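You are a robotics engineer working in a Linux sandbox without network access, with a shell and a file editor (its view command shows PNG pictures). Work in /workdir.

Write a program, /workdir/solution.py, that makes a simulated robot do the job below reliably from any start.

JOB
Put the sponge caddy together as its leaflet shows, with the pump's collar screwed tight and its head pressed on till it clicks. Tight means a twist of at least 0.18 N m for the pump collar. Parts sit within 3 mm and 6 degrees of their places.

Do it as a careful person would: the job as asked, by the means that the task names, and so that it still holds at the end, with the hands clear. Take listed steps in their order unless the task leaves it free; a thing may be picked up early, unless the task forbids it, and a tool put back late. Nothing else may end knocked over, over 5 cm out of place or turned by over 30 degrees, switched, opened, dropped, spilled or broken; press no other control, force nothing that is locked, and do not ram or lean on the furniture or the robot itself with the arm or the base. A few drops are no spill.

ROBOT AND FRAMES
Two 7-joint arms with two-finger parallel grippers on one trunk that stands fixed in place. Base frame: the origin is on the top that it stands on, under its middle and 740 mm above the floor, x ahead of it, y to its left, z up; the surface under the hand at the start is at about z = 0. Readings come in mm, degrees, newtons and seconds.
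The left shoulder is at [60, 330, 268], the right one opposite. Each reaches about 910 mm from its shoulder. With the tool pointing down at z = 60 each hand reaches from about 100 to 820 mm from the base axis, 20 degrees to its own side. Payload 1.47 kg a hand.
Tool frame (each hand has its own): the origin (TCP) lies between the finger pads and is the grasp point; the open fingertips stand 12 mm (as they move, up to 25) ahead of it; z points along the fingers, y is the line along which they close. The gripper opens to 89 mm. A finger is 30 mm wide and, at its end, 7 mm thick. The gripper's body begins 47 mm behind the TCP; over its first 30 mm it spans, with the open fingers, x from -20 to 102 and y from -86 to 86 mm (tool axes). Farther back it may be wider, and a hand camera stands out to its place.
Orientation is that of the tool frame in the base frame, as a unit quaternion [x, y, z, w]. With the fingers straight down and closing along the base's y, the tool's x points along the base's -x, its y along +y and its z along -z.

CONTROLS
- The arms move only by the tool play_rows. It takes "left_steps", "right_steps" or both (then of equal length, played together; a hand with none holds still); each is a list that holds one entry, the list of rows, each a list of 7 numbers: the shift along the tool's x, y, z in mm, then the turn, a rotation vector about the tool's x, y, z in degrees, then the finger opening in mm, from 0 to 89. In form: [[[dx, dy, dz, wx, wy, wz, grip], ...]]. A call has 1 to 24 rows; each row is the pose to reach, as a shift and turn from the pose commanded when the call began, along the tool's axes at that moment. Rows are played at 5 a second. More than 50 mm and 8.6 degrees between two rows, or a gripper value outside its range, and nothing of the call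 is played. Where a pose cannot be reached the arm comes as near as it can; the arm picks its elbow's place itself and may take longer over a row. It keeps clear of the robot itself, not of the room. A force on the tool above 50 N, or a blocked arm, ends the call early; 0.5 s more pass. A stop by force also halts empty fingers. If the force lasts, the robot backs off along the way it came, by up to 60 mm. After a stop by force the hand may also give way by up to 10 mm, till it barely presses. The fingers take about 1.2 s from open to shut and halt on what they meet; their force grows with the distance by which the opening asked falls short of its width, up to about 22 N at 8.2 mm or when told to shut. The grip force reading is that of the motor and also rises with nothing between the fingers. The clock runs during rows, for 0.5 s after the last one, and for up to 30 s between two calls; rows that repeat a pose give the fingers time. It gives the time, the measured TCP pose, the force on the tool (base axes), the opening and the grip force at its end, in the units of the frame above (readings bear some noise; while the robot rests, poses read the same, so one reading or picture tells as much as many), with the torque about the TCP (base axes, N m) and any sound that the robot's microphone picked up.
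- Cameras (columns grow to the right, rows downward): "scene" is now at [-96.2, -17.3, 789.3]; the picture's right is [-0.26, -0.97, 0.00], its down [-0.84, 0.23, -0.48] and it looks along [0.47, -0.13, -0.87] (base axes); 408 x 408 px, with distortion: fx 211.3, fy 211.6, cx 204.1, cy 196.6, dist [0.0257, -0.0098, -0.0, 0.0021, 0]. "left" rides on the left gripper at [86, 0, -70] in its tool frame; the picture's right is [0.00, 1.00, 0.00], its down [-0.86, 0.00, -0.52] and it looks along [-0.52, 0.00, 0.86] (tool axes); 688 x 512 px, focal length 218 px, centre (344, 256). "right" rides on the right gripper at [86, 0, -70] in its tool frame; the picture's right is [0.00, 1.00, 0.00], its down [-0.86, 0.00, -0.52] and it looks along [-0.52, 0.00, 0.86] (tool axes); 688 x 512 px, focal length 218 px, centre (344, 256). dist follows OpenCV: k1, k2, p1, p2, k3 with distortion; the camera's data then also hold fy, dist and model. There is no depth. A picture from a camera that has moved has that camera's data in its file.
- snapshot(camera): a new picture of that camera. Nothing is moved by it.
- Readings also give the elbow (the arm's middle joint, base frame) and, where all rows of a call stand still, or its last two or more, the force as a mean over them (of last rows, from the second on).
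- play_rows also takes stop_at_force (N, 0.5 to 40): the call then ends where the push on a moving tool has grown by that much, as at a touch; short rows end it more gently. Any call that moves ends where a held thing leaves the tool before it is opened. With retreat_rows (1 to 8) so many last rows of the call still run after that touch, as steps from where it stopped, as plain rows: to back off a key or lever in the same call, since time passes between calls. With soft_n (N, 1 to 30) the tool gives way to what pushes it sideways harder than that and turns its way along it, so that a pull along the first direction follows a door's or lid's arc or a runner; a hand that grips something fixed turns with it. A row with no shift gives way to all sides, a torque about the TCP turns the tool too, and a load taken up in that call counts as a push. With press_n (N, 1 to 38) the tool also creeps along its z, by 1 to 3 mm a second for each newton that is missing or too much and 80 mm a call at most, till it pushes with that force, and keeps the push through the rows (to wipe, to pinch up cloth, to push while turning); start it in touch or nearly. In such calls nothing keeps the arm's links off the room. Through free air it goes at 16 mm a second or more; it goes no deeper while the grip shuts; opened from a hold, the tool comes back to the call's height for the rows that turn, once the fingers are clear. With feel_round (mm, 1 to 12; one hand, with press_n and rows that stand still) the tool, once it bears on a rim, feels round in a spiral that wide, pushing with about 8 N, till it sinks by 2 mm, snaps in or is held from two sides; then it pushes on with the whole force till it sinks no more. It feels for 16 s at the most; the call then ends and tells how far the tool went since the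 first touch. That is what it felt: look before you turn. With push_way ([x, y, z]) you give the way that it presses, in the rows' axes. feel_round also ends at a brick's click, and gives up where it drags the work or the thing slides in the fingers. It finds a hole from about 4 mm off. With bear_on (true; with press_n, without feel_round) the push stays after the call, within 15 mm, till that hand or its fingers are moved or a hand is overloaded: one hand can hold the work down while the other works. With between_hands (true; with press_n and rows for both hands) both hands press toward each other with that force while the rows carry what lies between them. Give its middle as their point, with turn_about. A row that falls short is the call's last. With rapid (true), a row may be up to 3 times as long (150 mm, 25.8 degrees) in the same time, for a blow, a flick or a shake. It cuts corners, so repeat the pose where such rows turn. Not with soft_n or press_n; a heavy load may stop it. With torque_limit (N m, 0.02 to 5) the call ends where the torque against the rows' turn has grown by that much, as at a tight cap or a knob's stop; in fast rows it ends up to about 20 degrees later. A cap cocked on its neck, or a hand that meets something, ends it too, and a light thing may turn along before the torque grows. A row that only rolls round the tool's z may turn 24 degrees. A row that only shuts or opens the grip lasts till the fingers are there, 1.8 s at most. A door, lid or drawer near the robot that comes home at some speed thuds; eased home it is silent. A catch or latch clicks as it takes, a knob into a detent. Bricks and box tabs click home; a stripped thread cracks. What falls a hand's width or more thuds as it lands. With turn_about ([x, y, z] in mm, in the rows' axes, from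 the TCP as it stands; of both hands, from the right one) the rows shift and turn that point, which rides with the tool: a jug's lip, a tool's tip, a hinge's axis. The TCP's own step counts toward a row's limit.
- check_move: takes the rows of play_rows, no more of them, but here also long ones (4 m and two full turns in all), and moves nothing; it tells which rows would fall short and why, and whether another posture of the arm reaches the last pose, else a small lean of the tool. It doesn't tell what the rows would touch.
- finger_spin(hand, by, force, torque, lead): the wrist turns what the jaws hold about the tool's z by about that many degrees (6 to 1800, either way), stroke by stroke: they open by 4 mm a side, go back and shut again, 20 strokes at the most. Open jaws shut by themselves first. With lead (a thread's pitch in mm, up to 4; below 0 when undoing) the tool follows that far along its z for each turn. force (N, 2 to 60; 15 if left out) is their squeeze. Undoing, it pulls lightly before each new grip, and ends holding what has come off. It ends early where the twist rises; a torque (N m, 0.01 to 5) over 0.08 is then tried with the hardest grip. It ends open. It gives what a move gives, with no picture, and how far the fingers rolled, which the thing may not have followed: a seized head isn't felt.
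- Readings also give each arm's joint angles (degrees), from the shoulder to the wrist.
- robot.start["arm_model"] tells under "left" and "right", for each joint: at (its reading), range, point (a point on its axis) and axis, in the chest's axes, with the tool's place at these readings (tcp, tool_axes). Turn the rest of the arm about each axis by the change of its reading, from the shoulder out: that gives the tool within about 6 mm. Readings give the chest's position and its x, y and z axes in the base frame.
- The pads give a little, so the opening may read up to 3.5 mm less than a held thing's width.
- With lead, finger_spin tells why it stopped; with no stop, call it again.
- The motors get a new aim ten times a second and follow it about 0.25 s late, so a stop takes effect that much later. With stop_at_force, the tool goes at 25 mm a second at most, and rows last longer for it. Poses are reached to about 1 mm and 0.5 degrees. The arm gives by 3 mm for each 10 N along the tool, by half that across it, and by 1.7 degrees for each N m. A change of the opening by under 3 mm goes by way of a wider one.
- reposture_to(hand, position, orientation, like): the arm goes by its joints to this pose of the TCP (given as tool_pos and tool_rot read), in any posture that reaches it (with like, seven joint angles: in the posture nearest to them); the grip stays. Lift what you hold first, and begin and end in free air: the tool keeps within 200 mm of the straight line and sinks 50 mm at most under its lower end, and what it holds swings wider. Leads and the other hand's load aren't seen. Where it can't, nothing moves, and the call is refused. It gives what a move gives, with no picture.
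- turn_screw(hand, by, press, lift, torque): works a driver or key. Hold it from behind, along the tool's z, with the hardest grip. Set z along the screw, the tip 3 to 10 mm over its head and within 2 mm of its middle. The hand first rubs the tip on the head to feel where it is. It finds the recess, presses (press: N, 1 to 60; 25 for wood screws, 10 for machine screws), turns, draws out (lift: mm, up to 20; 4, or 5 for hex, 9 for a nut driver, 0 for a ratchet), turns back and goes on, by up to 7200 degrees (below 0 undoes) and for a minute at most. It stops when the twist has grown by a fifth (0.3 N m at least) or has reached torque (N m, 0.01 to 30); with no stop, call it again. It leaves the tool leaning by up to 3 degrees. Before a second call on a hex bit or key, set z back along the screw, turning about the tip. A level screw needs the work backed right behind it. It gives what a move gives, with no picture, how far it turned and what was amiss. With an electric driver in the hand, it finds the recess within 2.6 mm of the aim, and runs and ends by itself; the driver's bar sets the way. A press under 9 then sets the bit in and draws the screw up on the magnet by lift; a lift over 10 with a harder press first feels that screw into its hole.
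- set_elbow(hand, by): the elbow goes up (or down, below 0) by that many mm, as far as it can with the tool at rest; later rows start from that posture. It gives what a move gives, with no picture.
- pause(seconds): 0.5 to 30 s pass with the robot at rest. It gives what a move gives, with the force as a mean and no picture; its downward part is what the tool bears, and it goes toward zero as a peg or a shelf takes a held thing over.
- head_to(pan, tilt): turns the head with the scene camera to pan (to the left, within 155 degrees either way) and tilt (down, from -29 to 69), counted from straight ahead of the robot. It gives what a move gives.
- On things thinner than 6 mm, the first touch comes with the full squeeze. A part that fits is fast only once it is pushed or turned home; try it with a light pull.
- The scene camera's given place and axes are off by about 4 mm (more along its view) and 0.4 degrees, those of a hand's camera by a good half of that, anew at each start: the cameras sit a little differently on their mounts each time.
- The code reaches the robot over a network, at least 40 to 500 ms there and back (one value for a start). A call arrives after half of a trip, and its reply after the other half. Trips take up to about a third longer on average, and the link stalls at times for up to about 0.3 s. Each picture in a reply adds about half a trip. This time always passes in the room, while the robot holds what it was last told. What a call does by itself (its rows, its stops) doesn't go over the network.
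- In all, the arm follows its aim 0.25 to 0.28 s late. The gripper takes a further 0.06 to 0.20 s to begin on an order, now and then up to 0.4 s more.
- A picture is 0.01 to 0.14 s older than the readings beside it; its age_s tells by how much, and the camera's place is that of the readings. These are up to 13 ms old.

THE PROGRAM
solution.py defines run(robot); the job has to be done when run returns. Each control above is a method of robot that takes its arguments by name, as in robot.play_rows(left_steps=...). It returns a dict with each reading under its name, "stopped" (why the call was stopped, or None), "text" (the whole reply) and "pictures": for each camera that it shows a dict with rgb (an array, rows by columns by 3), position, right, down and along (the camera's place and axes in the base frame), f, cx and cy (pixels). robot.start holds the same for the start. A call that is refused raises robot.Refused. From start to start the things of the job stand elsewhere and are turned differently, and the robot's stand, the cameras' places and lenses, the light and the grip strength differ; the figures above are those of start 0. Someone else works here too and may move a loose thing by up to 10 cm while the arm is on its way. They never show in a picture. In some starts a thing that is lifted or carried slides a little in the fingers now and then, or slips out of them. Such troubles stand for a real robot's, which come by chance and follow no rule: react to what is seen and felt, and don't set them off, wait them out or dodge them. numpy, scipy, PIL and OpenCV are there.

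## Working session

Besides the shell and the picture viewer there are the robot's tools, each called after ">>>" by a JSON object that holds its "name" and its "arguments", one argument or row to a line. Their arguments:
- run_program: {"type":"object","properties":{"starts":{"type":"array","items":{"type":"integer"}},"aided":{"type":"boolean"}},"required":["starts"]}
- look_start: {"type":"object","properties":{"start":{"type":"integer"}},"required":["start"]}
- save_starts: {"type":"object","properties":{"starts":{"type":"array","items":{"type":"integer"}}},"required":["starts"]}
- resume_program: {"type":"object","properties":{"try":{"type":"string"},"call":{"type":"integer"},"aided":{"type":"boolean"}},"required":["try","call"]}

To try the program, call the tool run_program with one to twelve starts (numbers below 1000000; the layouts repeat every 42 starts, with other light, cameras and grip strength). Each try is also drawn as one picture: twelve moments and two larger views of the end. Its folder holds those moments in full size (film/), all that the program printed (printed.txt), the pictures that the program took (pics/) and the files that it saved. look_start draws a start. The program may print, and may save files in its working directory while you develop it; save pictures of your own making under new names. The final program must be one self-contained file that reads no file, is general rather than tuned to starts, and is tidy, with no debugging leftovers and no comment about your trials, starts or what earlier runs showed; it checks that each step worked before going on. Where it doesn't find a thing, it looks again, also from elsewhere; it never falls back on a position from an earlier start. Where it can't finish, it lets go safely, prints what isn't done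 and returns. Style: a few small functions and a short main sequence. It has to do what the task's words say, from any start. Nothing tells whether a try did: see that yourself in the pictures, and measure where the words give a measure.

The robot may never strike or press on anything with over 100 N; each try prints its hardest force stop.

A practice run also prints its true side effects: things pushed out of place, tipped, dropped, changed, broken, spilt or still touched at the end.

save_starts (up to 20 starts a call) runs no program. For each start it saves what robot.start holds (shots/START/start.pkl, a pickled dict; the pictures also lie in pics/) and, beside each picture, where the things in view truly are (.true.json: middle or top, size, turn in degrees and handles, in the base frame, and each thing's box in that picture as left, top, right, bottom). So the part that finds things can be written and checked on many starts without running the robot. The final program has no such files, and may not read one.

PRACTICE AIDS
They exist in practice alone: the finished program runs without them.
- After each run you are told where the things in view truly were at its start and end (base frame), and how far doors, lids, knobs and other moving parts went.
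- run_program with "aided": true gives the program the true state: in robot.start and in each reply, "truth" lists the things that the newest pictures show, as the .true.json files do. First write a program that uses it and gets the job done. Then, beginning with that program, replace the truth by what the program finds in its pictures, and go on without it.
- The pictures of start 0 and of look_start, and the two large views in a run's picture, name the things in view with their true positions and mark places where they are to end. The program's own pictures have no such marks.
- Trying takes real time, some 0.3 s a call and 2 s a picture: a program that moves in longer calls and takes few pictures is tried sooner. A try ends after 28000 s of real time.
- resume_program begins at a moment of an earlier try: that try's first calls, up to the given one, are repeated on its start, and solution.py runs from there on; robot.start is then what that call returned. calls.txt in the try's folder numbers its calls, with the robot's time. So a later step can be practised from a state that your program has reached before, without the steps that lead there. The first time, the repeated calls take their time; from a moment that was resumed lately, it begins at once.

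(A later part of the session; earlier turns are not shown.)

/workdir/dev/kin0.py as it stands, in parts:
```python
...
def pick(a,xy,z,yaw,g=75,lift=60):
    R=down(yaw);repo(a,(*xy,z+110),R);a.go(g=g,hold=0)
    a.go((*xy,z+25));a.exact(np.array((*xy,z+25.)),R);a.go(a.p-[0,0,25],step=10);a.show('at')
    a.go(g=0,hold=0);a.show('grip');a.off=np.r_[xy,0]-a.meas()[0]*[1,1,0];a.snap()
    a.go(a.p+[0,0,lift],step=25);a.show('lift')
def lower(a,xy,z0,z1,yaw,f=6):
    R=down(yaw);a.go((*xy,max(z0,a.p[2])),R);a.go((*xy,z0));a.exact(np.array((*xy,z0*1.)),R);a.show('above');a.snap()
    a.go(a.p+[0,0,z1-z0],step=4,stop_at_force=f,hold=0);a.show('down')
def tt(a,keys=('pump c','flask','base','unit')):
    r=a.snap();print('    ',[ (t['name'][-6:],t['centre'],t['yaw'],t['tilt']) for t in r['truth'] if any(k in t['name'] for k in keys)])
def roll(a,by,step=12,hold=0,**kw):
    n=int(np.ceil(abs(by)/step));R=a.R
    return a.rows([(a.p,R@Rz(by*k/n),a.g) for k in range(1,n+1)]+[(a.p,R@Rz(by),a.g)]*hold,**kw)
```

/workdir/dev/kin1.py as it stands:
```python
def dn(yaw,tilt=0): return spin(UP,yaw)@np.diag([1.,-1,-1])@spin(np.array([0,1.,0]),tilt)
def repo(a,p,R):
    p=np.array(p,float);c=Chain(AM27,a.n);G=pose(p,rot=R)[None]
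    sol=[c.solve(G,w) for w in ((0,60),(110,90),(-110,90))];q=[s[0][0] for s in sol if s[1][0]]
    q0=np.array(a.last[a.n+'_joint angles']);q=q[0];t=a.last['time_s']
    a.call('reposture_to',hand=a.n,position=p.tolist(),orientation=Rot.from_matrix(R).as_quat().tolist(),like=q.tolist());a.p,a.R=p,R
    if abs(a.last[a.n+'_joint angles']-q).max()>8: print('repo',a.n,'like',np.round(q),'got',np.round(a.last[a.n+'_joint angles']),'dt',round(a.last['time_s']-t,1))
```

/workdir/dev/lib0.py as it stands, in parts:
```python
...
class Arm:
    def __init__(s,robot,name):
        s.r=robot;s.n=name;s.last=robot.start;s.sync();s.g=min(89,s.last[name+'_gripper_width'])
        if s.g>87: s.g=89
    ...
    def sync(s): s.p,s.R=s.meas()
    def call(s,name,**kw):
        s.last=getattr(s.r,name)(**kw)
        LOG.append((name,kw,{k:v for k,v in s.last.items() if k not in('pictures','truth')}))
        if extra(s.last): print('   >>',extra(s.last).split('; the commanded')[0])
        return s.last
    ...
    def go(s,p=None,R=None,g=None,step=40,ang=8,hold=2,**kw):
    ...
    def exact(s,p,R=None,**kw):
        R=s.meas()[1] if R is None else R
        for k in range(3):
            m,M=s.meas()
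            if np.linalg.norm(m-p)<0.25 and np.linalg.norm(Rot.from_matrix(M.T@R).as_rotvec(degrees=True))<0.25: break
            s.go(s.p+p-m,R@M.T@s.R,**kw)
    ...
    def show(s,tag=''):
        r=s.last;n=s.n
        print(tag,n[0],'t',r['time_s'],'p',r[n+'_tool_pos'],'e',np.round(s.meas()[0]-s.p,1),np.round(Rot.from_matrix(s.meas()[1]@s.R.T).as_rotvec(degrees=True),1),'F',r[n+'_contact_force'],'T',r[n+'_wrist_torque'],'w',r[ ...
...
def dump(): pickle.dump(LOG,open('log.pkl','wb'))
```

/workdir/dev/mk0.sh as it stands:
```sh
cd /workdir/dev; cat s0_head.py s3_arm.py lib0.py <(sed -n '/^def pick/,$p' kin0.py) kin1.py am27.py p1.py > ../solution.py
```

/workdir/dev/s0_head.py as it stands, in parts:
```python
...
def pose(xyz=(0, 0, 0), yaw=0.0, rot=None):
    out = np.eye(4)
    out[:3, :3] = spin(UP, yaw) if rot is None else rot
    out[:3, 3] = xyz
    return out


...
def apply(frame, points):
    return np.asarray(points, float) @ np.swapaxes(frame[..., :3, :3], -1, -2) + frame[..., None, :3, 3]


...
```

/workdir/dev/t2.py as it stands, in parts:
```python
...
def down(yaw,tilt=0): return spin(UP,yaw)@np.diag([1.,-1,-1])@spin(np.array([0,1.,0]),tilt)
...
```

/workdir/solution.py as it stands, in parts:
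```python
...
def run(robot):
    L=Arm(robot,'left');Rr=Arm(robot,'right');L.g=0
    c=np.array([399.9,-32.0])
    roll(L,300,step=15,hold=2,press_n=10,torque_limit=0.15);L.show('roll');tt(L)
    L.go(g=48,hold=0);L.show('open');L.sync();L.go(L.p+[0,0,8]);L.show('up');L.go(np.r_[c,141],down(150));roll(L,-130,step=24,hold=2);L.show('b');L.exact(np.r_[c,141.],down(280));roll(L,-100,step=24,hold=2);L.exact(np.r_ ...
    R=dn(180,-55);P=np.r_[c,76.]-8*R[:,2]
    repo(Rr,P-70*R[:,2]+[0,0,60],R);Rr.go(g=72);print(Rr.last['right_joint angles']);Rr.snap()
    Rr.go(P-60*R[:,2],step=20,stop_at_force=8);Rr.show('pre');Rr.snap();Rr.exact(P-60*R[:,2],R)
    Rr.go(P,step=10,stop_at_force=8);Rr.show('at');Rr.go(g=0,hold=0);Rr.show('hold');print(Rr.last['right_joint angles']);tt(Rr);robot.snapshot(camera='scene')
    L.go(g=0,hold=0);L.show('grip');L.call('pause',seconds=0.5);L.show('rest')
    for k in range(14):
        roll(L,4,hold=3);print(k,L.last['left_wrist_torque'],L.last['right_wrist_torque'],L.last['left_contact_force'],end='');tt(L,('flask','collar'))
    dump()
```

```bash
cd /workdir; head -24 runs/012*/printed.txt | cut -c1-230
```

```text
roll l t 102.8 p [399.8, -33.3, 132.8] e [0. 0. 0.] [0. 0. 0.] F [-3.0, 1.4, 9.4] T [0.15, 0.19, 0.03] w 34.5 28.3
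     [('y base', [401.0, -114.0, 27.0], -90.0, 0), (' flask', [400.0, -34.0, 64.0], 160.0, 0), ('p unit', [400.0, -34.0, 96.0], -98.0, 0), ('collar', [401.0, -34.0, 120.0], -120.0, 0)]
open l t 104.7 p [399.5, -33.1, 132.8] e [-0.3  0.2  0. ] [-0.1 -0.1  0.1] F [-0.6, 0.1, -0.7] T [0.01, -0.02, 0.0] w 47.4 0.0
up l t 105.9 p [399.9, -32.2, 135.1] e [ 0.4  0.9 -5.7] [0. 0. 0.] F [0.4, 0.2, 0.2] T [0.01, -0.02, 0.0] w 47.4 0.1
b l t 109.4 p [399.4, -30.9, 135.6] e [-0.5  1.1 -5.4] [-0.2  0.1 -0. ] F [-0.7, 0.4, -0.3] T [0.02, -0.03, -0.01] w 47.4 0.0
back l t 118.9 p [399.9, -32.0, 141.0] e [-0.2  0.9 -5. ] [-0.3 -0.   0.3] F [0.3, -0.4, -1.0] T [0.01, -0.01, 0.0] w 47.4 0.1
[64.4, -15.7, 2.4, 154.1, -79.1, 49.2, -53.1]
pre r t 127.0 p [344.6, -32.3, 114.9] e [0. 0. 0.] [0. 0. 0.] F [0.4, 0.6, 0.2] T [-0.01, 0.0, 0.04] w 72.0 0.1
at r t 134.4 p [392.8, -31.8, 80.8] e [0. 0. 0.] [0. 0. 0.] F [-0.5, 0.7, -0.3] T [0.02, 0.02, -0.01] w 72.0 0.0
hold r t 136.3 p [392.7, -32.0, 80.9] e [-0.1 -0.2  0.1] [0. 0. 0.] F [-0.5, 0.0, 0.6] T [0.0, -0.01, -0.01] w 51.6 27.0
[57.9, 7.7, -0.8, 146.8, -102.6, 45.0, -30.8]
     [('y base', [401.0, -114.0, 27.0], -90.0, 0), (' flask', [400.0, -32.0, 64.0], 161.0, 0), ('p unit', [399.0, -32.0, 96.0], -98.0, 0), ('collar', [400.0, -32.0, 120.0], -120.0, 0)]
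grip l t 138.2 p [400.0, -31.9, 141.0] e [-0.1  1.  -5. ] [-0.3  0.1 -0.1] F [0.1, 0.0, 0.7] T [0.05, -0.02, -0.02] w 35.9 27.7
rest l t 139.3 p [400.0, -31.9, 141.0] e [-0.1  1.  -5. ] [-0.3  0.1 -0.1] F [0.9, 0.5, 0.3] T [0.04, 0.0, 0.01] w 35.9 27.9
0 [0.02, -0.04, 0.04] [0.02, 0.0, -0.01] [-0.6, -0.1, 0.9]     [(' flask', [400.0, -32.0, 64.0], 161.0, 0), ('collar', [400.0, -32.0, 120.0], -124.0, 0)]
1 [0.03, 0.0, -0.01] [0.02, -0.01, -0.03] [-0.9, -0.4, 0.3]     [(' flask', [400.0, -32.0, 64.0], 161.0, 0), ('collar', [400.0, -32.0, 120.0], -128.0, 0)]
2 [0.0, -0.03, 0.04] [0.02, 0.0, 0.0] [-0.3, 0.6, -0.1]     [(' flask', [400.0, -32.0, 64.0], 161.0, 0), ('collar', [400.0, -32.0, 120.0], -132.0, 0)]
3 [0.0, -0.01, 0.02] [0.04, 0.01, -0.02] [0.0, 0.2, 0.3]     [(' flask', [400.0, -32.0, 64.0], 161.0, 0), ('collar', [400.0, -32.0, 120.0], -135.0, 0)]
4 [-0.02, 0.02, 0.02] [-0.01, -0.04, -0.03] [0.9, -0.1, -0.7]     [(' flask', [400.0, -32.0, 64.0], 161.0, 0), ('collar', [400.0, -32.0, 120.0], -140.0, 0)]
5 [0.0, 0.01, -0.04] [0.06, 0.03, -0.03] [0.0, -0.2, -0.4]     [(' flask', [400.0, -32.0, 64.0], 161.0, 0), ('collar', [400.0, -32.0, 120.0], -144.0, 0)]
6 [0.04, -0.03, 0.03] [0.02, -0.01, -0.04] [0.0, -0.9, -0.1]     [(' flask', [400.0, -32.0, 64.0], 161.0, 0), ('collar', [400.0, -32.0, 120.0], -148.0, 0)]
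7 [0.01, -0.04, 0.05] [-0.01, 0.0, -0.01] [-0.4, -0.1, -0.8]     [(' flask', [400.0, -32.0, 64.0], 161.0, 0), ('collar', [400.0, -32.0, 120.0], -152.0, 0)]
8 [0.02, 0.04, -0.01] [0.03, 0.09, 0.0] [-2.5, 0.8, -0.1]     [(' flask', [400.0, -32.0, 64.0], 161.0, 0), ('collar', [400.0, -32.0, 120.0], -156.0, 0)]
9 [0.02, -0.06, 0.02] [0.02, 0.08, -0.06] [-1.0, 1.3, -0.6]     [(' flask', [400.0, -32.0, 64.0], 161.0, 0), ('collar', [400.0, -32.0, 120.0], -160.0, 0)]
```

```bash
cd /workdir; cat > dev/p1.py <<'E'
def run(robot):
    L=Arm(robot,'left');Rr=Arm(robot,'right');L.g=0
    c=np.array([399.9,-32.0])
    roll(L,300,step=15,hold=2,press_n=10,torque_limit=0.15);L.show('roll');tt(L)
    for s in range(3):
        L.go(g=48,hold=0);L.go(L.p+[0,0,8]);L.sync();roll(L,-300,step=24,hold=2);L.exact(np.r_[c,137.],down(90));L.go(g=0,hold=0);L.sync();L.show('regrip')
        for k in range(5):
            roll(L,60,step=10,hold=3,press_n=20,torque_limit=0.3,bear_on=True);L.show('roll');tt(L,('flask','collar'))
            if L.last['stopped']: break
        if L.last['stopped']: break
    dump()
E
bash dev/mk0.sh
```

```text
(no output)
```

>>> {"name": "resume_program", "arguments": {
  "try": "008_start27",
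  "call": 62,
  "aided": true
}}

```text
start 27: the program ran to its end; ended at 183 s after 53 calls; force stops 0; side effects: caddy collar is still touched; picture: runs/013_start27/film.png
truly, at the start (base frame, mm): caddy base middle [401.0, -114.0, 27.0], turned -90.0 degrees; drip pan middle [213.0, -324.0, 11.0], turned 2.0 degrees; drain grid middle [419.0, -415.0, 16.0], turned 5.0 degrees; sponge divider middle [526.0, -391.0, 30.0], turned -93.0 degrees; soap flask middle [422.0, -278.0, 56.0], turned 170.0 degrees; pump unit middle [441.0, 66.0, 76.0], turned -89.0 degrees; brush pot middle [195.0, -72.0, 24.0], turned 51.0 degrees; knob brush middle [173.0, 89.0, 40.0], turned 13.0 degrees; rail bow middle [525.0, -159.0, 75.0], turned -91.0 degrees; pump collar middle [287.0, 114.0, 10.0], turned 179.0 degrees; pump head middle [164.0, 6.0, 11.0], turned 32.0 degrees; turned pump stand middle [441.0, 66.0, 50.0], turned -89.0 degrees; leaflet middle [683.0, -154.0, 133.0], turned -91.0 degrees; long drilled block middle [526.0, -159.0, 17.0], turned -91.0 degrees; slotted block middle [526.0, -391.0, 11.0], turned -93.0 degrees
truly, at the end (base frame, mm): caddy base middle [401.0, -114.0, 27.0], turned -90.0 degrees; drip pan middle [213.0, -324.0, 11.0], turned 2.0 degrees; drain grid middle [419.0, -415.0, 16.0], turned 5.0 degrees; sponge divider middle [526.0, -391.0, 30.0], turned -93.0 degrees; soap flask middle [401.0, -34.0, 64.0], turned 59.0 degrees; pump unit middle [402.0, -35.0, 96.0], turned 161.0 degrees; brush pot middle [195.0, -72.0, 24.0], turned 51.0 degrees; knob brush middle [173.0, 89.0, 40.0], turned 13.0 degrees; rail bow middle [525.0, -159.0, 75.0], turned -91.0 degrees; pump collar middle [402.0, -35.0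, 117.0], turned 60.0 degrees; pump head middle [164.0, 6.0, 11.0], turned 32.0 degrees; turned pump stand middle [441.0, 66.0, 50.0], turned -89.0 degrees; long drilled block middle [526.0, -159.0, 17.0], turned -91.0 degrees; leaflet middle [683.0, -154.0, 133.0], turned -91.0 degrees; scrap tray middle [305.0, 250.0, 11.0], turned 0.0 degrees; slotted block middle [526.0, -391.0, 11.0], turned -93.0 degrees
] [0. 0. 0.] F [-6.1, 4.3, 19.3] T [0.14, 0.24, 0.01] w 34.1 28.4
     [(' flask', [401.0, -34.0, 64.0], 159.0, 1), ('collar', [401.0, -35.0, 118.0], -60.0, 1)]
regrip l t 139.3 p [400.1, -32.5, 137.0] e [0. 0. 0.] [0. 0. 0.] F [-0.5, -0.1, 1.2] T [0.0, 0.0, -0.01] w 34.5 28.0
roll l t 141.8 p [401.1, -33.9, 136.2] e [0. 0. 0.] [0. 0. 0.] F [-3.6, 4.1, 18.8] T [0.25, 0.27, 0.0] w 34.5 27.8
     [(' flask', [400.0, -34.0, 64.0], 155.0, 0), ('collar', [401.0, -34.0, 117.0], -121.0, 0)]
roll l t 144.4 p [401.3, -34.5, 135.7] e [0. 0. 0.] [0. 0. 0.] F [-4.5, 3.9, 19.7] T [0.19, 0.17, 0.01] w 34.5 28.0
     [(' flask', [401.0, -34.0, 64.0], 155.0, 0), ('collar', [401.0, -34.0, 117.0], 179.0, 0)]
roll l t 147.9 p [401.0, -34.4, 135.6] e [0. 0. 0.] [0. 0. 0.] F [-3.7, 5.1, 20.0] T [0.13, 0.25, 0.1] w 34.5 27.9
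     [(' flask', [401.0, -34.0, 64.0], 117.0, 0), ('collar', [401.0, -34.0, 117.0], 120.0, 0)]
roll l t 151.8 p [400.9, -34.0, 135.4] e [0. 0. 0.] [0. 0. 0.] F [-5.3, 5.7, 19.1] T [0.21, 0.29, 0.09] w 34.5 27.9
     [(' flask', [401.0, -33.0, 64.0], 57.0, 0), ('collar', [401.0, -34.0, 116.0], 60.0, 0)]
roll l t 156.0 p [401.4, -34.5, 135.5] e [0. 0. 0.] [0. 0. 0.] F [-4.1, 5.0, 18.9] T [0.08, 0.06, 0.09] w 34.5 27.9
     [(' flask', [401.0, -34.0, 64.0], -2.0, 1), ('collar', [402.0, -35.0, 117.0], 0.0, 1)]
regrip l t 167.6 p [399.6, -31.8, 137.0] e [0. 0. 0.] [0. 0. 0.] F [0.1, -0.5, 0.0] T [0.01, 0.01, 0.01] w 34.6 28.2
roll l t 171.2 p [402.3, -33.0, 137.0] e [0. 0. 0.] [0. 0. 0.] F [-3.0, 5.1, 20.2] T [0.19, 0.28, 0.05] w 34.6 27.7
     [(' flask', [401.0, -34.0, 64.0], -62.0, 0), ('collar', [401.0, -34.0, 116.0], -60.0, 0)]
roll l t 174.3 p [402.5, -34.7, 136.6] e [0. 0. 0.] [0. 0. 0.] F [-3.2, 4.3, 22.6] T [0.04, 0.21, 0.09] w 34.6 28.0
     [(' flask', [401.0, -34.0, 64.0], -122.0, 0), ('collar', [401.0, -34.0, 116.0], -120.0, 0)]
roll l t 176.9 p [401.1, -35.6, 136.3] e [0. 0. 0.] [0. 0. 0.] F [-4.2, 3.1, 20.4] T [0.13, 0.36, 0.09] w 34.6 28.1
     [(' flask', [401.0, -34.0, 64.0], 179.0, 0), ('collar', [401.0, -34.0, 116.0], -180.0, 0)]
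roll l t 180.0 p [399.8, -34.5, 136.2] e [0. 0. 0.] [0. 0. 0.] F [-6.5, 4.4, 21.1] T [0.23, 0.28, 0.12] w 34.6 27.8
     [(' flask', [401.0, -34.0, 64.0], 119.0, 0), ('collar', [401.0, -34.0, 116.0], 120.0, 0)]
roll l t 183.1 p [400.5, -34.0, 136.5] e [0. 0. 0.] [0. 0. 0.] F [-5.1, 4.5, 20.2] T [0.13, 0.16, 0.13] w 34.6 27.3
     [(' flask', [401.0, -34.0, 64.0], 59.0, 1), ('collar', [402.0, -35.0, 117.0], 60.0, 1)]
```

```bash
cd /workdir; head -24 runs/013*/printed.txt | cut -c1-200 | sed 's/e \[0. 0. 0.\] \[0. 0. 0.\]//'
```

```text
roll l t 102.8 p [399.8, -33.3, 132.8]  F [-3.0, 1.4, 9.4] T [0.15, 0.19, 0.03] w 34.5 28.3
     [('y base', [401.0, -114.0, 27.0], -90.0, 0), (' flask', [400.0, -34.0, 64.0], 160.0, 0), ('p unit', [400.0, -34.0, 96.0], -98.0, 0), ('collar', [401.0, -34.0, 120.0], -120.0, 0)]
regrip l t 114.5 p [400.3, -32.2, 137.6]  F [-0.4, -0.1, 1.0] T [0.03, 0.01, 0.05] w 34.1 27.8
roll l t 117.0 p [401.9, -33.6, 136.7]  F [-4.6, 4.0, 18.3] T [0.21, 0.4, 0.06] w 34.1 27.4
     [(' flask', [400.0, -34.0, 64.0], 160.0, 0), ('collar', [401.0, -34.0, 119.0], -180.0, 0)]
roll l t 119.6 p [401.9, -34.3, 136.2]  F [-2.7, 2.0, 19.8] T [0.16, 0.2, 0.03] w 34.1 28.3
     [(' flask', [400.0, -34.0, 64.0], 160.0, 0), ('collar', [401.0, -34.0, 119.0], 120.0, 0)]
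roll l t 122.3 p [401.1, -35.3, 135.4]  F [-5.6, 1.4, 19.0] T [0.04, 0.47, 0.01] w 34.1 27.3
     [(' flask', [401.0, -34.0, 64.0], 159.0, 0), ('collar', [401.0, -34.0, 119.0], 59.0, 0)]
roll l t 124.9 p [400.2, -34.6, 135.0]  F [-8.3, 3.4, 19.7] T [0.26, 0.36, 0.04] w 34.1 27.5
     [(' flask', [401.0, -34.0, 64.0], 159.0, 1), ('collar', [401.0, -34.0, 118.0], 0.0, 1)]
roll l t 127.6 p [400.3, -34.0, 134.6]  F [-6.1, 4.3, 19.3] T [0.14, 0.24, 0.01] w 34.1 28.4
     [(' flask', [401.0, -34.0, 64.0], 159.0, 1), ('collar', [401.0, -35.0, 118.0], -60.0, 1)]
regrip l t 139.3 p [400.1, -32.5, 137.0]  F [-0.5, -0.1, 1.2] T [0.0, 0.0, -0.01] w 34.5 28.0
roll l t 141.8 p [401.1, -33.9, 136.2]  F [-3.6, 4.1, 18.8] T [0.25, 0.27, 0.0] w 34.5 27.8
     [(' flask', [400.0, -34.0, 64.0], 155.0, 0), ('collar', [401.0, -34.0, 117.0], -121.0, 0)]
roll l t 144.4 p [401.3, -34.5, 135.7]  F [-4.5, 3.9, 19.7] T [0.19, 0.17, 0.01] w 34.5 28.0
     [(' flask', [401.0, -34.0, 64.0], 155.0, 0), ('collar', [401.0, -34.0, 117.0], 179.0, 0)]
roll l t 147.9 p [401.0, -34.4, 135.6]  F [-3.7, 5.1, 20.0] T [0.13, 0.25, 0.1] w 34.5 27.9
     [(' flask', [401.0, -34.0, 64.0], 117.0, 0), ('collar', [401.0, -34.0, 117.0], 120.0, 0)]
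roll l t 151.8 p [400.9, -34.0, 135.4]  F [-5.3, 5.7, 19.1] T [0.21, 0.29, 0.09] w 34.5 27.9
     [(' flask', [401.0, -33.0, 64.0], 57.0, 0), ('collar', [401.0, -34.0, 116.0], 60.0, 0)]
roll l t 156.0 p [401.4, -34.5, 135.5]  F [-4.1, 5.0, 18.9] T [0.08, 0.06, 0.09] w 34.5 27.9
     [(' flask', [401.0, -34.0, 64.0], -2.0, 1), ('collar', [402.0, -35.0, 117.0], 0.0, 1)]
```

```bash
cd /workdir
tail -2 runs/013*/calls.txt
cat > dev/p1.py <<'E'
def run(robot):
    L=Arm(robot,'left');Rr=Arm(robot,'right');L.g=0
    c=np.array([399.9,-32.0])
    L.go(g=48,hold=0);L.go(L.p+[0,0,12]);L.sync();roll(L,-230,step=24,hold=2);L.exact(np.r_[c,138.],down(25));L.show('back')
    R=dn(180,-55);P=np.r_[c,76.]-8*R[:,2]
    repo(Rr,P-70*R[:,2]+[0,0,60],R);Rr.go(g=72)
    Rr.go(P-60*R[:,2],step=20);Rr.exact(P-60*R[:,2],R)
    Rr.go(P,step=10,stop_at_force=8);Rr.show('at');Rr.go(g=0,hold=0);Rr.show('hold');tt(Rr);robot.snapshot(camera='scene')
    L.go(g=0,hold=0);L.show('grip');L.call('pause',seconds=0.5);L.show('rest')
    for k in range(16):
        roll(L,4,hold=3);print(k,L.last['left_wrist_torque'],L.last['right_wrist_torque'],L.last['left_contact_force'],end='');tt(L,('flask','collar'))
    dump()
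E
bash dev/mk0.sh
```

```text
114 183.1 s play_rows
115 183.2 s snapshot
```

>>> {"name": "resume_program", "arguments": {
  "try": "013_start27",
  "call": 115,
  "aided": true
}}

```text
start 27: the program ran to its end; ended at 238 s after 50 calls; force stops 0; side effects: caddy bottle is still touched; caddy collar is still touched; picture: runs/014_start27/film.png
truly, at the start (base frame, mm): caddy base middle [401.0, -114.0, 27.0], turned -90.0 degrees; drip pan middle [213.0, -324.0, 11.0], turned 2.0 degrees; drain grid middle [419.0, -415.0, 16.0], turned 5.0 degrees; sponge divider middle [526.0, -391.0, 30.0], turned -93.0 degrees; soap flask middle [422.0, -278.0, 56.0], turned 170.0 degrees; pump unit middle [441.0, 66.0, 76.0], turned -89.0 degrees; brush pot middle [195.0, -72.0, 24.0], turned 51.0 degrees; knob brush middle [173.0, 89.0, 40.0], turned 13.0 degrees; rail bow middle [525.0, -159.0, 75.0], turned -91.0 degrees; pump collar middle [287.0, 114.0, 10.0], turned 179.0 degrees; pump head middle [164.0, 6.0, 11.0], turned 32.0 degrees; turned pump stand middle [441.0, 66.0, 50.0], turned -89.0 degrees; leaflet middle [683.0, -154.0, 133.0], turned -91.0 degrees; long drilled block middle [526.0, -159.0, 17.0], turned -91.0 degrees; slotted block middle [526.0, -391.0, 11.0], turned -93.0 degrees
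truly, at the end (base frame, mm): caddy base middle [401.0, -114.0, 27.0], turned -90.0 degrees; drip pan middle [213.0, -324.0, 11.0], turned 2.0 degrees; drain grid middle [419.0, -415.0, 16.0], turned 5.0 degrees; soap flask middle [400.0, -33.0, 64.0], turned 59.0 degrees; pump unit middle [400.0, -33.0, 96.0], turned 159.0 degrees; brush pot middle [195.0, -72.0, 24.0], turned 51.0 degrees; knob brush middle [173.0, 89.0, 40.0], turned 13.0 degrees; rail bow middle [525.0, -159.0, 75.0], turned -91.0 degrees; pump collar middle [400.0, -33.0, 116.0], turned 53.0 degrees; pump head middle [164.0, 6.0, 11.0], turned 32.0 degrees; turned pump stand middle [441.0, 66.0, 50.0], turned -89.0 degrees; long drilled block middle [526.0, -159.0, 17.0], turned -91.0 degrees; leaflet middle [683.0, -154.0, 133.0], turned -91.0 degrees; scrap tray middle [305.0, 250.0, 11.0], turned 0.0 degrees
.2 -0.   0.3] F [-0.8, 1.0, -0.6] T [-0.15, -0.09, 0.0] w 35.2 28.0
0 [0.06, -0.02, 0.5] [-0.05, -0.03, -0.49] [0.9, -0.2, 0.0]     [(' flask', [400.0, -32.0, 64.0], 59.0, 0), ('collar', [400.0, -32.0, 116.0], 58.0, 0)]
1 [0.02, 0.0, 0.43] [-0.02, -0.01, -0.42] [0.9, 0.2, 0.4]     [(' flask', [400.0, -33.0, 64.0], 59.0, 0), ('collar', [400.0, -32.0, 116.0], 57.0, 0)]
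2 [0.08, 0.02, 0.44] [-0.04, -0.05, -0.41] [0.1, -0.2, 0.2]     [(' flask', [400.0, -33.0, 64.0], 59.0, 0), ('collar', [400.0, -32.0, 116.0], 57.0, 0)]
3 [0.09, 0.01, 0.31] [0.0, -0.02, -0.35] [0.2, -0.4, 0.6]     [(' flask', [400.0, -32.0, 64.0], 60.0, 0), ('collar', [400.0, -32.0, 116.0], 57.0, 0)]
4 [0.02, -0.02, 0.27] [0.01, 0.02, -0.27] [-0.3, -0.2, 0.0]     [(' flask', [400.0, -32.0, 64.0], 60.0, 0), ('collar', [400.0, -32.0, 116.0], 57.0, 0)]
5 [-0.04, 0.0, 0.1] [0.11, -0.08, -0.16] [0.9, -0.2, -0.5]     [(' flask', [400.0, -32.0, 64.0], 60.0, 0), ('collar', [400.0, -32.0, 116.0], 57.0, 0)]
6 [0.07, 0.07, 0.31] [-0.02, -0.1, -0.35] [0.2, 0.5, -0.3]     [(' flask', [400.0, -32.0, 64.0], 60.0, 0), ('collar', [400.0, -32.0, 116.0], 57.0, 0)]
7 [-0.01, -0.06, 0.55] [-0.04, 0.01, -0.56] [1.2, -0.9, -0.1]     [(' flask', [400.0, -33.0, 64.0], 59.0, 0), ('collar', [400.0, -32.0, 116.0], 56.0, 0)]
8 [0.13, -0.06, 0.64] [-0.15, 0.05, -0.64] [0.4, 0.7, -0.8]     [(' flask', [400.0, -33.0, 64.0], 59.0, 0), ('collar', [400.0, -33.0, 116.0], 54.0, 0)]
9 [0.03, -0.01, 0.52] [-0.03, -0.02, -0.48] [-0.1, -0.5, 0.1]     [(' flask', [400.0, -33.0, 64.0], 59.0, 0), ('collar', [400.0, -33.0, 116.0], 54.0, 0)]
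10 [-0.13, 0.04, 0.38] [0.21, -0.06, -0.42] [-0.8, 0.0, 0.3]     [(' flask', [400.0, -33.0, 64.0], 59.0, 0), ('collar', [400.0, -33.0, 116.0], 54.0, 0)]
11 [0.05, -0.04, 0.41] [-0.03, 0.03, -0.36] [0.2, -0.1, 0.0]     [(' flask', [400.0, -33.0, 64.0], 59.0, 0), ('collar', [400.0, -33.0, 116.0], 54.0, 0)]
12 [-0.05, 0.01, 0.28] [0.15, -0.09, -0.29] [0.6, 0.2, 0.7]     [(' flask', [400.0, -33.0, 64.0], 60.0, 0), ('collar', [400.0, -32.0, 116.0], 54.0, 0)]
13 [-0.04, 0.03, 0.2] [0.14, -0.09, -0.18] [0.0, 1.1, -0.4]     [(' flask', [400.0, -32.0, 64.0], 60.0, 0), ('collar', [400.0, -32.0, 116.0], 54.0, 0)]
14 [-0.18, 0.02, 0.14] [0.19, -0.07, -0.14] [-0.9, 0.3, 0.3]     [(' flask', [400.0, -32.0, 64.0], 60.0, 0), ('collar', [400.0, -32.0, 116.0], 54.0, 0)]
15 [0.12, -0.06, 0.6] [-0.17, 0.05, -0.59] [0.2, 0.4, 0.2]     [(' flask', [400.0, -33.0, 64.0], 59.0, 0), ('collar', [400.0, -33.0, 116.0], 53.0, 0)]
```

```bash
cd /workdir
cat > dev/p1.py <<'E'
def run(robot):
    L=Arm(robot,'left');Rr=Arm(robot,'right');L.g=0;Rr.g=0
    c=np.array([399.9,-32.3])
    L.go(g=50,hold=0);L.go(L.p+[0,0,90]);Rr.go(g=72,hold=0);Rr.go(Rr.p-70*Rr.R[:,2]);Rr.go(Rr.p+[0,-60,130]);repo(Rr,(380,-330,300),down(90))
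    pick(L,(152.6,-1.1),27,32,g=50,lift=190);tt(L,('head',))
    lower(L,c,190,150,-90,f=4);tt(L,('head','unit'))
    for k in range(12):
        L.go(L.p+[0,0,-2],hold=3);L.show('p');
        if k%2: tt(L,('head','unit'))
        if L.last['left_contact_force'][2]>30 or 'click' in L.last['text']: break
    tt(L,('head','unit'))
    L.go(L.p+[0,0,10],hold=3);L.show('up');tt(L,('head','unit','flask'))
    L.go(g=50,hold=0);L.go(L.p+[0,0,60]);tt(L,('head','unit','flask'))
    dump()
E
bash dev/mk0.sh
```

```text
(no output)
```

>>> {"name": "resume_program", "arguments": {
  "try": "014_start27",
  "call": 165,
  "aided": true
}}

```text
start 27: the program ran to its end; ended at 293 s after 47 calls; force stops 0; side effects: none; picture: runs/015_start27/film.png
truly, at the start (base frame, mm): caddy base middle [401.0, -114.0, 27.0], turned -90.0 degrees; drip pan middle [213.0, -324.0, 11.0], turned 2.0 degrees; drain grid middle [419.0, -415.0, 16.0], turned 5.0 degrees; sponge divider middle [526.0, -391.0, 30.0], turned -93.0 degrees; soap flask middle [422.0, -278.0, 56.0], turned 170.0 degrees; pump unit middle [441.0, 66.0, 76.0], turned -89.0 degrees; brush pot middle [195.0, -72.0, 24.0], turned 51.0 degrees; knob brush middle [173.0, 89.0, 40.0], turned 13.0 degrees; rail bow middle [525.0, -159.0, 75.0], turned -91.0 degrees; pump collar middle [287.0, 114.0, 10.0], turned 179.0 degrees; pump head middle [164.0, 6.0, 11.0], turned 32.0 degrees; turned pump stand middle [441.0, 66.0, 50.0], turned -89.0 degrees; leaflet middle [683.0, -154.0, 133.0], turned -91.0 degrees; long drilled block middle [526.0, -159.0, 17.0], turned -91.0 degrees; slotted block middle [526.0, -391.0, 11.0], turned -93.0 degrees
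truly, at the end (base frame, mm): caddy base middle [401.0, -114.0, 27.0], turned -90.0 degrees; drip pan middle [213.0, -324.0, 11.0], turned 2.0 degrees; drain grid middle [419.0, -415.0, 16.0], turned 5.0 degrees; sponge divider middle [526.0, -391.0, 30.0], turned -93.0 degrees; soap flask middle [400.0, -34.0, 64.0], turned -7.0 degrees; pump unit middle [399.0, -34.0, 96.0], turned 94.0 degrees; brush pot middle [193.0, -73.0, 24.0], turned 52.0 degrees; knob brush middle [173.0, 89.0, 40.0], turned 13.0 degrees; rail bow middle [525.0, -159.0, 75.0], turned -91.0 degrees; pump collar middle [400.0, -34.0, 116.0], turned -6.0 degrees; pump head middle [186.0, -37.0, 11.0], turned -171.0 degrees; turned pump stand middle [441.0, 66.0, 50.0], turned -89.0 degrees; long drilled block middle [526.0, -159.0, 17.0], turned -91.0 degrees; slotted block middle [526.0, -391.0, 11.0], turned -93.0 degrees; leaflet middle [683.0, -154.0, 133.0], turned -91.0 degrees; scrap tray middle [305.0, 250.0, 11.0], turned 0.0 degrees
70.4 p [400.0, -32.4, 186.4] e [0. 0. 0.] [0. 0. 0.] F [-0.1, -0.2, -0.2] T [-0.02, 0.02, 0.0] w 0.2 19.8
     [('p unit', [398.0, -34.0, 96.0], 94.0, 0), ('p head', [186.0, -37.0, 11.0], -171.0, 0)]
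p l t 272.1 p [400.0, -32.5, 186.3] e [ 0.  -0.1  1.9] [-0.2 -0.2 -0. ] F [1.3, 0.3, 3.2] T [0.02, 0.0, 0.02] w 0.2 19.9
p l t 273.6 p [400.5, -32.8, 186.5] e [ 0.5 -0.4  4.1] [-0.3 -0.2  0. ] F [-0.4, 0.1, 5.6] T [0.02, 0.05, 0.02] w 0.2 21.9
     [('p unit', [399.0, -34.0, 96.0], 94.0, 0), ('p head', [186.0, -37.0, 11.0], -171.0, 0)]
p l t 275.2 p [401.3, -33.3, 186.5] e [ 1.3 -0.9  6.1] [-0.4 -0.2  0. ] F [-1.1, 1.6, 9.1] T [0.01, 0.1, -0.01] w 0.2 22.2
p l t 276.7 p [401.4, -33.6, 186.5] e [0. 0. 0.] [0. 0. 0.] F [-0.4, 1.7, 12.3] T [0.01, 0.09, -0.01] w 0.2 21.8
     [('p unit', [399.0, -35.0, 96.0], 94.0, 1), ('p head', [186.0, -37.0, 11.0], -171.0, 0)]
p l t 278.3 p [401.8, -34.2, 186.4] e [ 0.4 -0.6  1.9] [-0.1 -0.1  0. ] F [-1.6, 1.7, 15.3] T [0.03, 0.09, -0.02] w 0.2 22.3
p l t 279.8 p [402.0, -33.9, 186.3] e [ 0.6 -0.3  3.8] [-0.2 -0.2  0. ] F [-1.6, 1.4, 18.5] T [0.07, 0.11, -0.05] w 0.2 22.1
     [('p unit', [400.0, -35.0, 96.0], 94.0, 1), ('p head', [186.0, -37.0, 11.0], -171.0, 0)]
p l t 281.4 p [402.9, -34.8, 186.3] e [ 1.5 -1.2  5.8] [-0.3 -0.3 -0.1] F [-1.8, 2.6, 20.8] T [0.04, 0.1, -0.04] w 0.2 22.0
p l t 282.9 p [403.0, -34.8, 186.2] e [ 1.6 -1.2  7.7] [-0.4 -0.2  0. ] F [-2.4, 3.0, 23.8] T [0.06, 0.17, 0.0] w 0.2 22.0
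     [('p unit', [400.0, -35.0, 96.0], 94.0, 1), ('p head', [186.0, -37.0, 11.0], -171.0, 0)]
p l t 284.5 p [403.4, -35.1, 186.3] e [0. 0. 0.] [0. 0. 0.] F [-3.5, 3.6, 25.9] T [0.06, 0.16, -0.05] w 0.2 21.8
p l t 286.0 p [403.2, -35.8, 186.4] e [-0.2 -0.7  2.1] [-0.  -0.2 -0.1] F [-3.1, 3.9, 29.7] T [0.04, 0.17, -0.04] w 0.2 22.4
     [('p unit', [401.0, -36.0, 96.0], 94.0, 1), ('p head', [186.0, -37.0, 11.0], -171.0, 0)]
p l t 287.6 p [403.6, -36.1, 186.4] e [ 0.2 -1.   4.1] [-0.2 -0.2  0. ] F [-3.3, 4.2, 32.5] T [0.09, 0.2, -0.02] w 0.2 21.8
     [('p unit', [401.0, -36.0, 96.0], 94.0, 2), ('p head', [186.0, -37.0, 11.0], -171.0, 0)]
up l t 289.3 p [402.0, -34.2, 186.2] e [-1.4  0.9 -6.1] [ 0.4  0.1 -0.1] F [-0.8, 1.2, 18.0] T [0.01, 0.1, 0.0] w 0.2 21.7
     [(' flask', [400.0, -35.0, 64.0], -7.0, 1), ('p unit', [400.0, -35.0, 96.0], 94.0, 1), ('p head', [186.0, -37.0, 11.0], -171.0, 0)]
     [(' flask', [400.0, -34.0, 64.0], -7.0, 0), ('p unit', [399.0, -34.0, 96.0], 94.0, 0), ('p head', [186.0, -37.0, 11.0], -171.0, 0)]
```

```bash
cd /workdir; head -16 runs/015*/printed.txt | cut -c1-200 | sed 's/e \[0. 0. 0.\] \[0. 0. 0.\]//'
```

```text
at l t 255.1 p [151.8, -1.2, 27.0] e [-0.2  0.5 -0.2] [0.  0.  0.2] F [0.1, -0.7, -0.4] T [0.01, 0.03, 0.02] w 50.2 0.0
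grip l t 256.6 p [151.8, -1.2, 27.2] e [-0.2  0.5  0. ] [0.  0.  0.2] F [-0.2, 0.4, -0.3] T [0.03, 0.01, 0.0] w 26.8 28.3
lift l t 259.4 p [151.5, -1.5, 218.1] e [-0.5  0.2  0.9] [0.  0.  0.2] F [-0.6, 0.0, 0.1] T [0.0, 0.03, 0.0] w 26.8 27.9
     [('p head', [164.0, 6.0, 201.0], 32.0, 0)]
   >> heard: thud | stopped in row 11 (left hand): the held thing left the tool
above l t 268.9 p [399.7, -32.3, 190.4] e [-1.8 -1.4  0. ] [ 0.3  0.2 -0.5] F [-0.5, -0.9, -0.3] T [0.0, 0.01, -0.02] w 0.2 19.8
   >> stopped in row 3 (left hand): the force on the tool changed by as much as was asked
down l t 270.4 p [400.0, -32.4, 186.4]  F [-0.1, -0.2, -0.2] T [-0.02, 0.02, 0.0] w 0.2 19.8
     [('p unit', [398.0, -34.0, 96.0], 94.0, 0), ('p head', [186.0, -37.0, 11.0], -171.0, 0)]
p l t 272.1 p [400.0, -32.5, 186.3] e [ 0.  -0.1  1.9] [-0.2 -0.2 -0. ] F [1.3, 0.3, 3.2] T [0.02, 0.0, 0.02] w 0.2 19.9
p l t 273.6 p [400.5, -32.8, 186.5] e [ 0.5 -0.4  4.1] [-0.3 -0.2  0. ] F [-0.4, 0.1, 5.6] T [0.02, 0.05, 0.02] w 0.2 21.9
     [('p unit', [399.0, -34.0, 96.0], 94.0, 0), ('p head', [186.0, -37.0, 11.0], -171.0, 0)]
p l t 275.2 p [401.3, -33.3, 186.5] e [ 1.3 -0.9  6.1] [-0.4 -0.2  0. ] F [-1.1, 1.6, 9.1] T [0.01, 0.1, -0.01] w 0.2 22.2
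p l t 276.7 p [401.4, -33.6, 186.5]  F [-0.4, 1.7, 12.3] T [0.01, 0.09, -0.01] w 0.2 21.8
     [('p unit', [399.0, -35.0, 96.0], 94.0, 1), ('p head', [186.0, -37.0, 11.0], -171.0, 0)]
p l t 278.3 p [401.8, -34.2, 186.4] e [ 0.4 -0.6  1.9] [-0.1 -0.1  0. ] F [-1.6, 1.7, 15.3] T [0.03, 0.09, -0.02] w 0.2 22.3
```

```bash
cd /workdir
cat > dev/p1.py <<'E'
B=pose((400.64,-113.44,0),-89.5)
def at(x,y): return apply(B,(x,y,0))[0,:2]
def held(a):
    if a.last[a.n+'_gripper_width']<1.5: dump();raise SystemExit('dropped')
def run(robot):
    L=Arm(robot,'left');Rr=Arm(robot,'right')
    c=np.array([399.3,-33.5])
    repo(L,(380,200,330),dn(90))
    pick(Rr,(193,-73),37,90,g=70,lift=70);held(Rr)
    lower(Rr,at(81.5,0),85,35,0,f=5);held(Rr);tt(Rr,('pot','base'))
    Rr.go(g=70,hold=0);Rr.go(Rr.p+[0,0,100]);tt(Rr,('pot','base'));repo(Rr,(380,-330,300),dn(90))
    pick(L,(199.4,-34.9),27,9,g=50,lift=190);tt(L,('head',));held(L)
    lower(L,c,195,150,90,f=4);held(L);tt(L,('head','unit'))
    for f in (8,14,20,26,32):
        L.go(hold=8,press_n=f,soft_n=2,bear_on=True);L.show('p');tt(L,('head','unit'))
        if 'click' in L.last['text']: break
    L.go(L.p+[0,0,10],hold=3);L.show('up');tt(L,('head','unit','flask'))
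    L.go(L.p+[0,0,10],hold=3);L.show('up');tt(L,('head','unit','flask'))
    dump()
E
bash dev/mk0.sh
```

```text
(no output)
```

>>> {"name": "resume_program", "arguments": {
  "try": "015_start27",
  "call": 212,
  "aided": true
}}

```text
start 27: the program crashed; ended at 346 s after 34 calls; force stops 0; side effects: none; picture: runs/016_start27/film.png
truly, at the start (base frame, mm): caddy base middle [401.0, -114.0, 27.0], turned -90.0 degrees; drip pan middle [213.0, -324.0, 11.0], turned 2.0 degrees; drain grid middle [419.0, -415.0, 16.0], turned 5.0 degrees; sponge divider middle [526.0, -391.0, 30.0], turned -93.0 degrees; soap flask middle [422.0, -278.0, 56.0], turned 170.0 degrees; pump unit middle [441.0, 66.0, 76.0], turned -89.0 degrees; brush pot middle [195.0, -72.0, 24.0], turned 51.0 degrees; knob brush middle [173.0, 89.0, 40.0], turned 13.0 degrees; rail bow middle [525.0, -159.0, 75.0], turned -91.0 degrees; pump collar middle [287.0, 114.0, 10.0], turned 179.0 degrees; pump head middle [164.0, 6.0, 11.0], turned 32.0 degrees; turned pump stand middle [441.0, 66.0, 50.0], turned -89.0 degrees; leaflet middle [683.0, -154.0, 133.0], turned -91.0 degrees; long drilled block middle [526.0, -159.0, 17.0], turned -91.0 degrees; slotted block middle [526.0, -391.0, 11.0], turned -93.0 degrees
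truly, at the end (base frame, mm): caddy base middle [401.0, -114.0, 27.0], turned -90.0 degrees; drip pan middle [213.0, -324.0, 11.0], turned 2.0 degrees; drain grid middle [419.0, -415.0, 16.0], turned 5.0 degrees; sponge divider middle [526.0, -391.0, 30.0], turned -93.0 degrees; brush pot middle [401.0, -195.0, 32.0], turned -27.0 degrees; knob brush middle [173.0, 89.0, 40.0], turned 13.0 degrees; rail bow middle [525.0, -159.0, 75.0], turned -91.0 degrees; pump head middle [476.0, -172.0, 11.0], turned -79.0 degrees; slotted block middle [526.0, -391.0, 11.0], turned -93.0 degrees; long drilled block middle [526.0, -159.0, 17.0], turned -91.0 degrees; scrap tray middle [305.0, 250.0, 11.0], turned 0.0 degrees; leaflet middle [683.0, -154.0, 133.0], turned -91.0 degrees
   >> the right forearm leant on something, up to 60 N | stopped (right hand): the arm was blocked
repo right like [ 63. -30.   0. 159.   0.  51. -27.] got [ 31. -30.   1. 146.  -0.  65. -59.] dt 6.8
   >> the right forearm leant on something, up to 8 N
at r t 311.0 p [192.5, -73.4, 37.3] e [0.5 0.4 0.3] [-0.1  0.2  0. ] F [0.4, 1.1, -0.9] T [0.0, 0.02, 0.04] w 69.6 0.0
grip r t 312.9 p [191.9, -73.1, 37.3] e [-0.1  0.7  0.3] [0.1 0.2 0.1] F [0.2, 0.4, 1.1] T [-0.02, 0.01, 0.02] w 51.5 27.4
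lift r t 314.8 p [192.2, -73.9, 107.8] e [ 0.2 -0.1  0.8] [0.1 0.2 0.1] F [-0.5, 0.2, 0.3] T [-0.03, 0.01, 0.02] w 51.5 27.6
above r t 323.2 p [402.1, -194.5, 85.2] e [0.6 0.1 0.2] [ 0.   0.1 -0.2] F [-0.1, -0.5, 0.5] T [0.04, 0.01, -0.01] w 51.5 27.5
   >> stopped in row 4 (right hand): the force on the tool changed by as much as was asked
down r t 324.9 p [402.3, -194.6, 76.7] e [0. 0. 0.] [0. 0. 0.] F [0.4, -0.2, 0.9] T [0.0, 0.05, 0.02] w 51.5 27.1
     [('y base', [401.0, -114.0, 27.0], -90.0, 0), ('sh pot', [404.0, -195.0, 63.0], -39.0, 0)]
     [('y base', [401.0, -114.0, 27.0], -90.0, 0), ('sh pot', [401.0, -195.0, 32.0], -27.0, 0)]
at l t 340.9 p [198.7, -34.6, 27.4] e [-0.2  0.2 -0.1] [-0.2 -0.1 -0.1] F [0.2, -0.1, 0.1] T [0.0, 0.0, 0.0] w 50.2 0.0
grip l t 342.5 p [198.7, -34.5, 27.2] e [-0.2  0.3 -0.3] [-0.1 -0.1 -0.1] F [0.1, 0.1, -0.4] T [-0.01, 0.04, 0.0] w 0.0 22.8
lift l t 345.4 p [199.1, -34.8, 217.9] e [ 0.2 -0.   0.4] [-0.2 -0.1 -0.1] F [0.4, 0.0, -0.5] T [0.0, -0.01, -0.01] w 0.0 22.7
     [('p head', [476.0, -172.0, 11.0], -79.0, 180)]
dropped
```

```bash
cd /workdir; head -16 runs/016*/printed.txt | cut -c1-200 | sed 's/e \[0. 0. 0.\] \[0. 0. 0.\]//'
```

```text
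   >> the right forearm leant on something, up to 60 N | stopped (right hand): the arm was blocked
repo right like [ 63. -30.   0. 159.   0.  51. -27.] got [ 31. -30.   1. 146.  -0.  65. -59.] dt 6.8
   >> the right forearm leant on something, up to 8 N
at r t 311.0 p [192.5, -73.4, 37.3] e [0.5 0.4 0.3] [-0.1  0.2  0. ] F [0.4, 1.1, -0.9] T [0.0, 0.02, 0.04] w 69.6 0.0
grip r t 312.9 p [191.9, -73.1, 37.3] e [-0.1  0.7  0.3] [0.1 0.2 0.1] F [0.2, 0.4, 1.1] T [-0.02, 0.01, 0.02] w 51.5 27.4
lift r t 314.8 p [192.2, -73.9, 107.8] e [ 0.2 -0.1  0.8] [0.1 0.2 0.1] F [-0.5, 0.2, 0.3] T [-0.03, 0.01, 0.02] w 51.5 27.6
above r t 323.2 p [402.1, -194.5, 85.2] e [0.6 0.1 0.2] [ 0.   0.1 -0.2] F [-0.1, -0.5, 0.5] T [0.04, 0.01, -0.01] w 51.5 27.5
   >> stopped in row 4 (right hand): the force on the tool changed by as much as was asked
down r t 324.9 p [402.3, -194.6, 76.7]  F [0.4, -0.2, 0.9] T [0.0, 0.05, 0.02] w 51.5 27.1
     [('y base', [401.0, -114.0, 27.0], -90.0, 0), ('sh pot', [404.0, -195.0, 63.0], -39.0, 0)]
     [('y base', [401.0, -114.0, 27.0], -90.0, 0), ('sh pot', [401.0, -195.0, 32.0], -27.0, 0)]
at l t 340.9 p [198.7, -34.6, 27.4] e [-0.2  0.2 -0.1] [-0.2 -0.1 -0.1] F [0.2, -0.1, 0.1] T [0.0, 0.0, 0.0] w 50.2 0.0
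grip l t 342.5 p [198.7, -34.5, 27.2] e [-0.2  0.3 -0.3] [-0.1 -0.1 -0.1] F [0.1, 0.1, -0.4] T [-0.01, 0.04, 0.0] w 0.0 22.8
lift l t 345.4 p [199.1, -34.8, 217.9] e [ 0.2 -0.   0.4] [-0.2 -0.1 -0.1] F [0.4, 0.0, -0.5] T [0.0, -0.01, -0.01] w 0.0 22.7
     [('p head', [476.0, -172.0, 11.0], -79.0, 180)]
dropped
```

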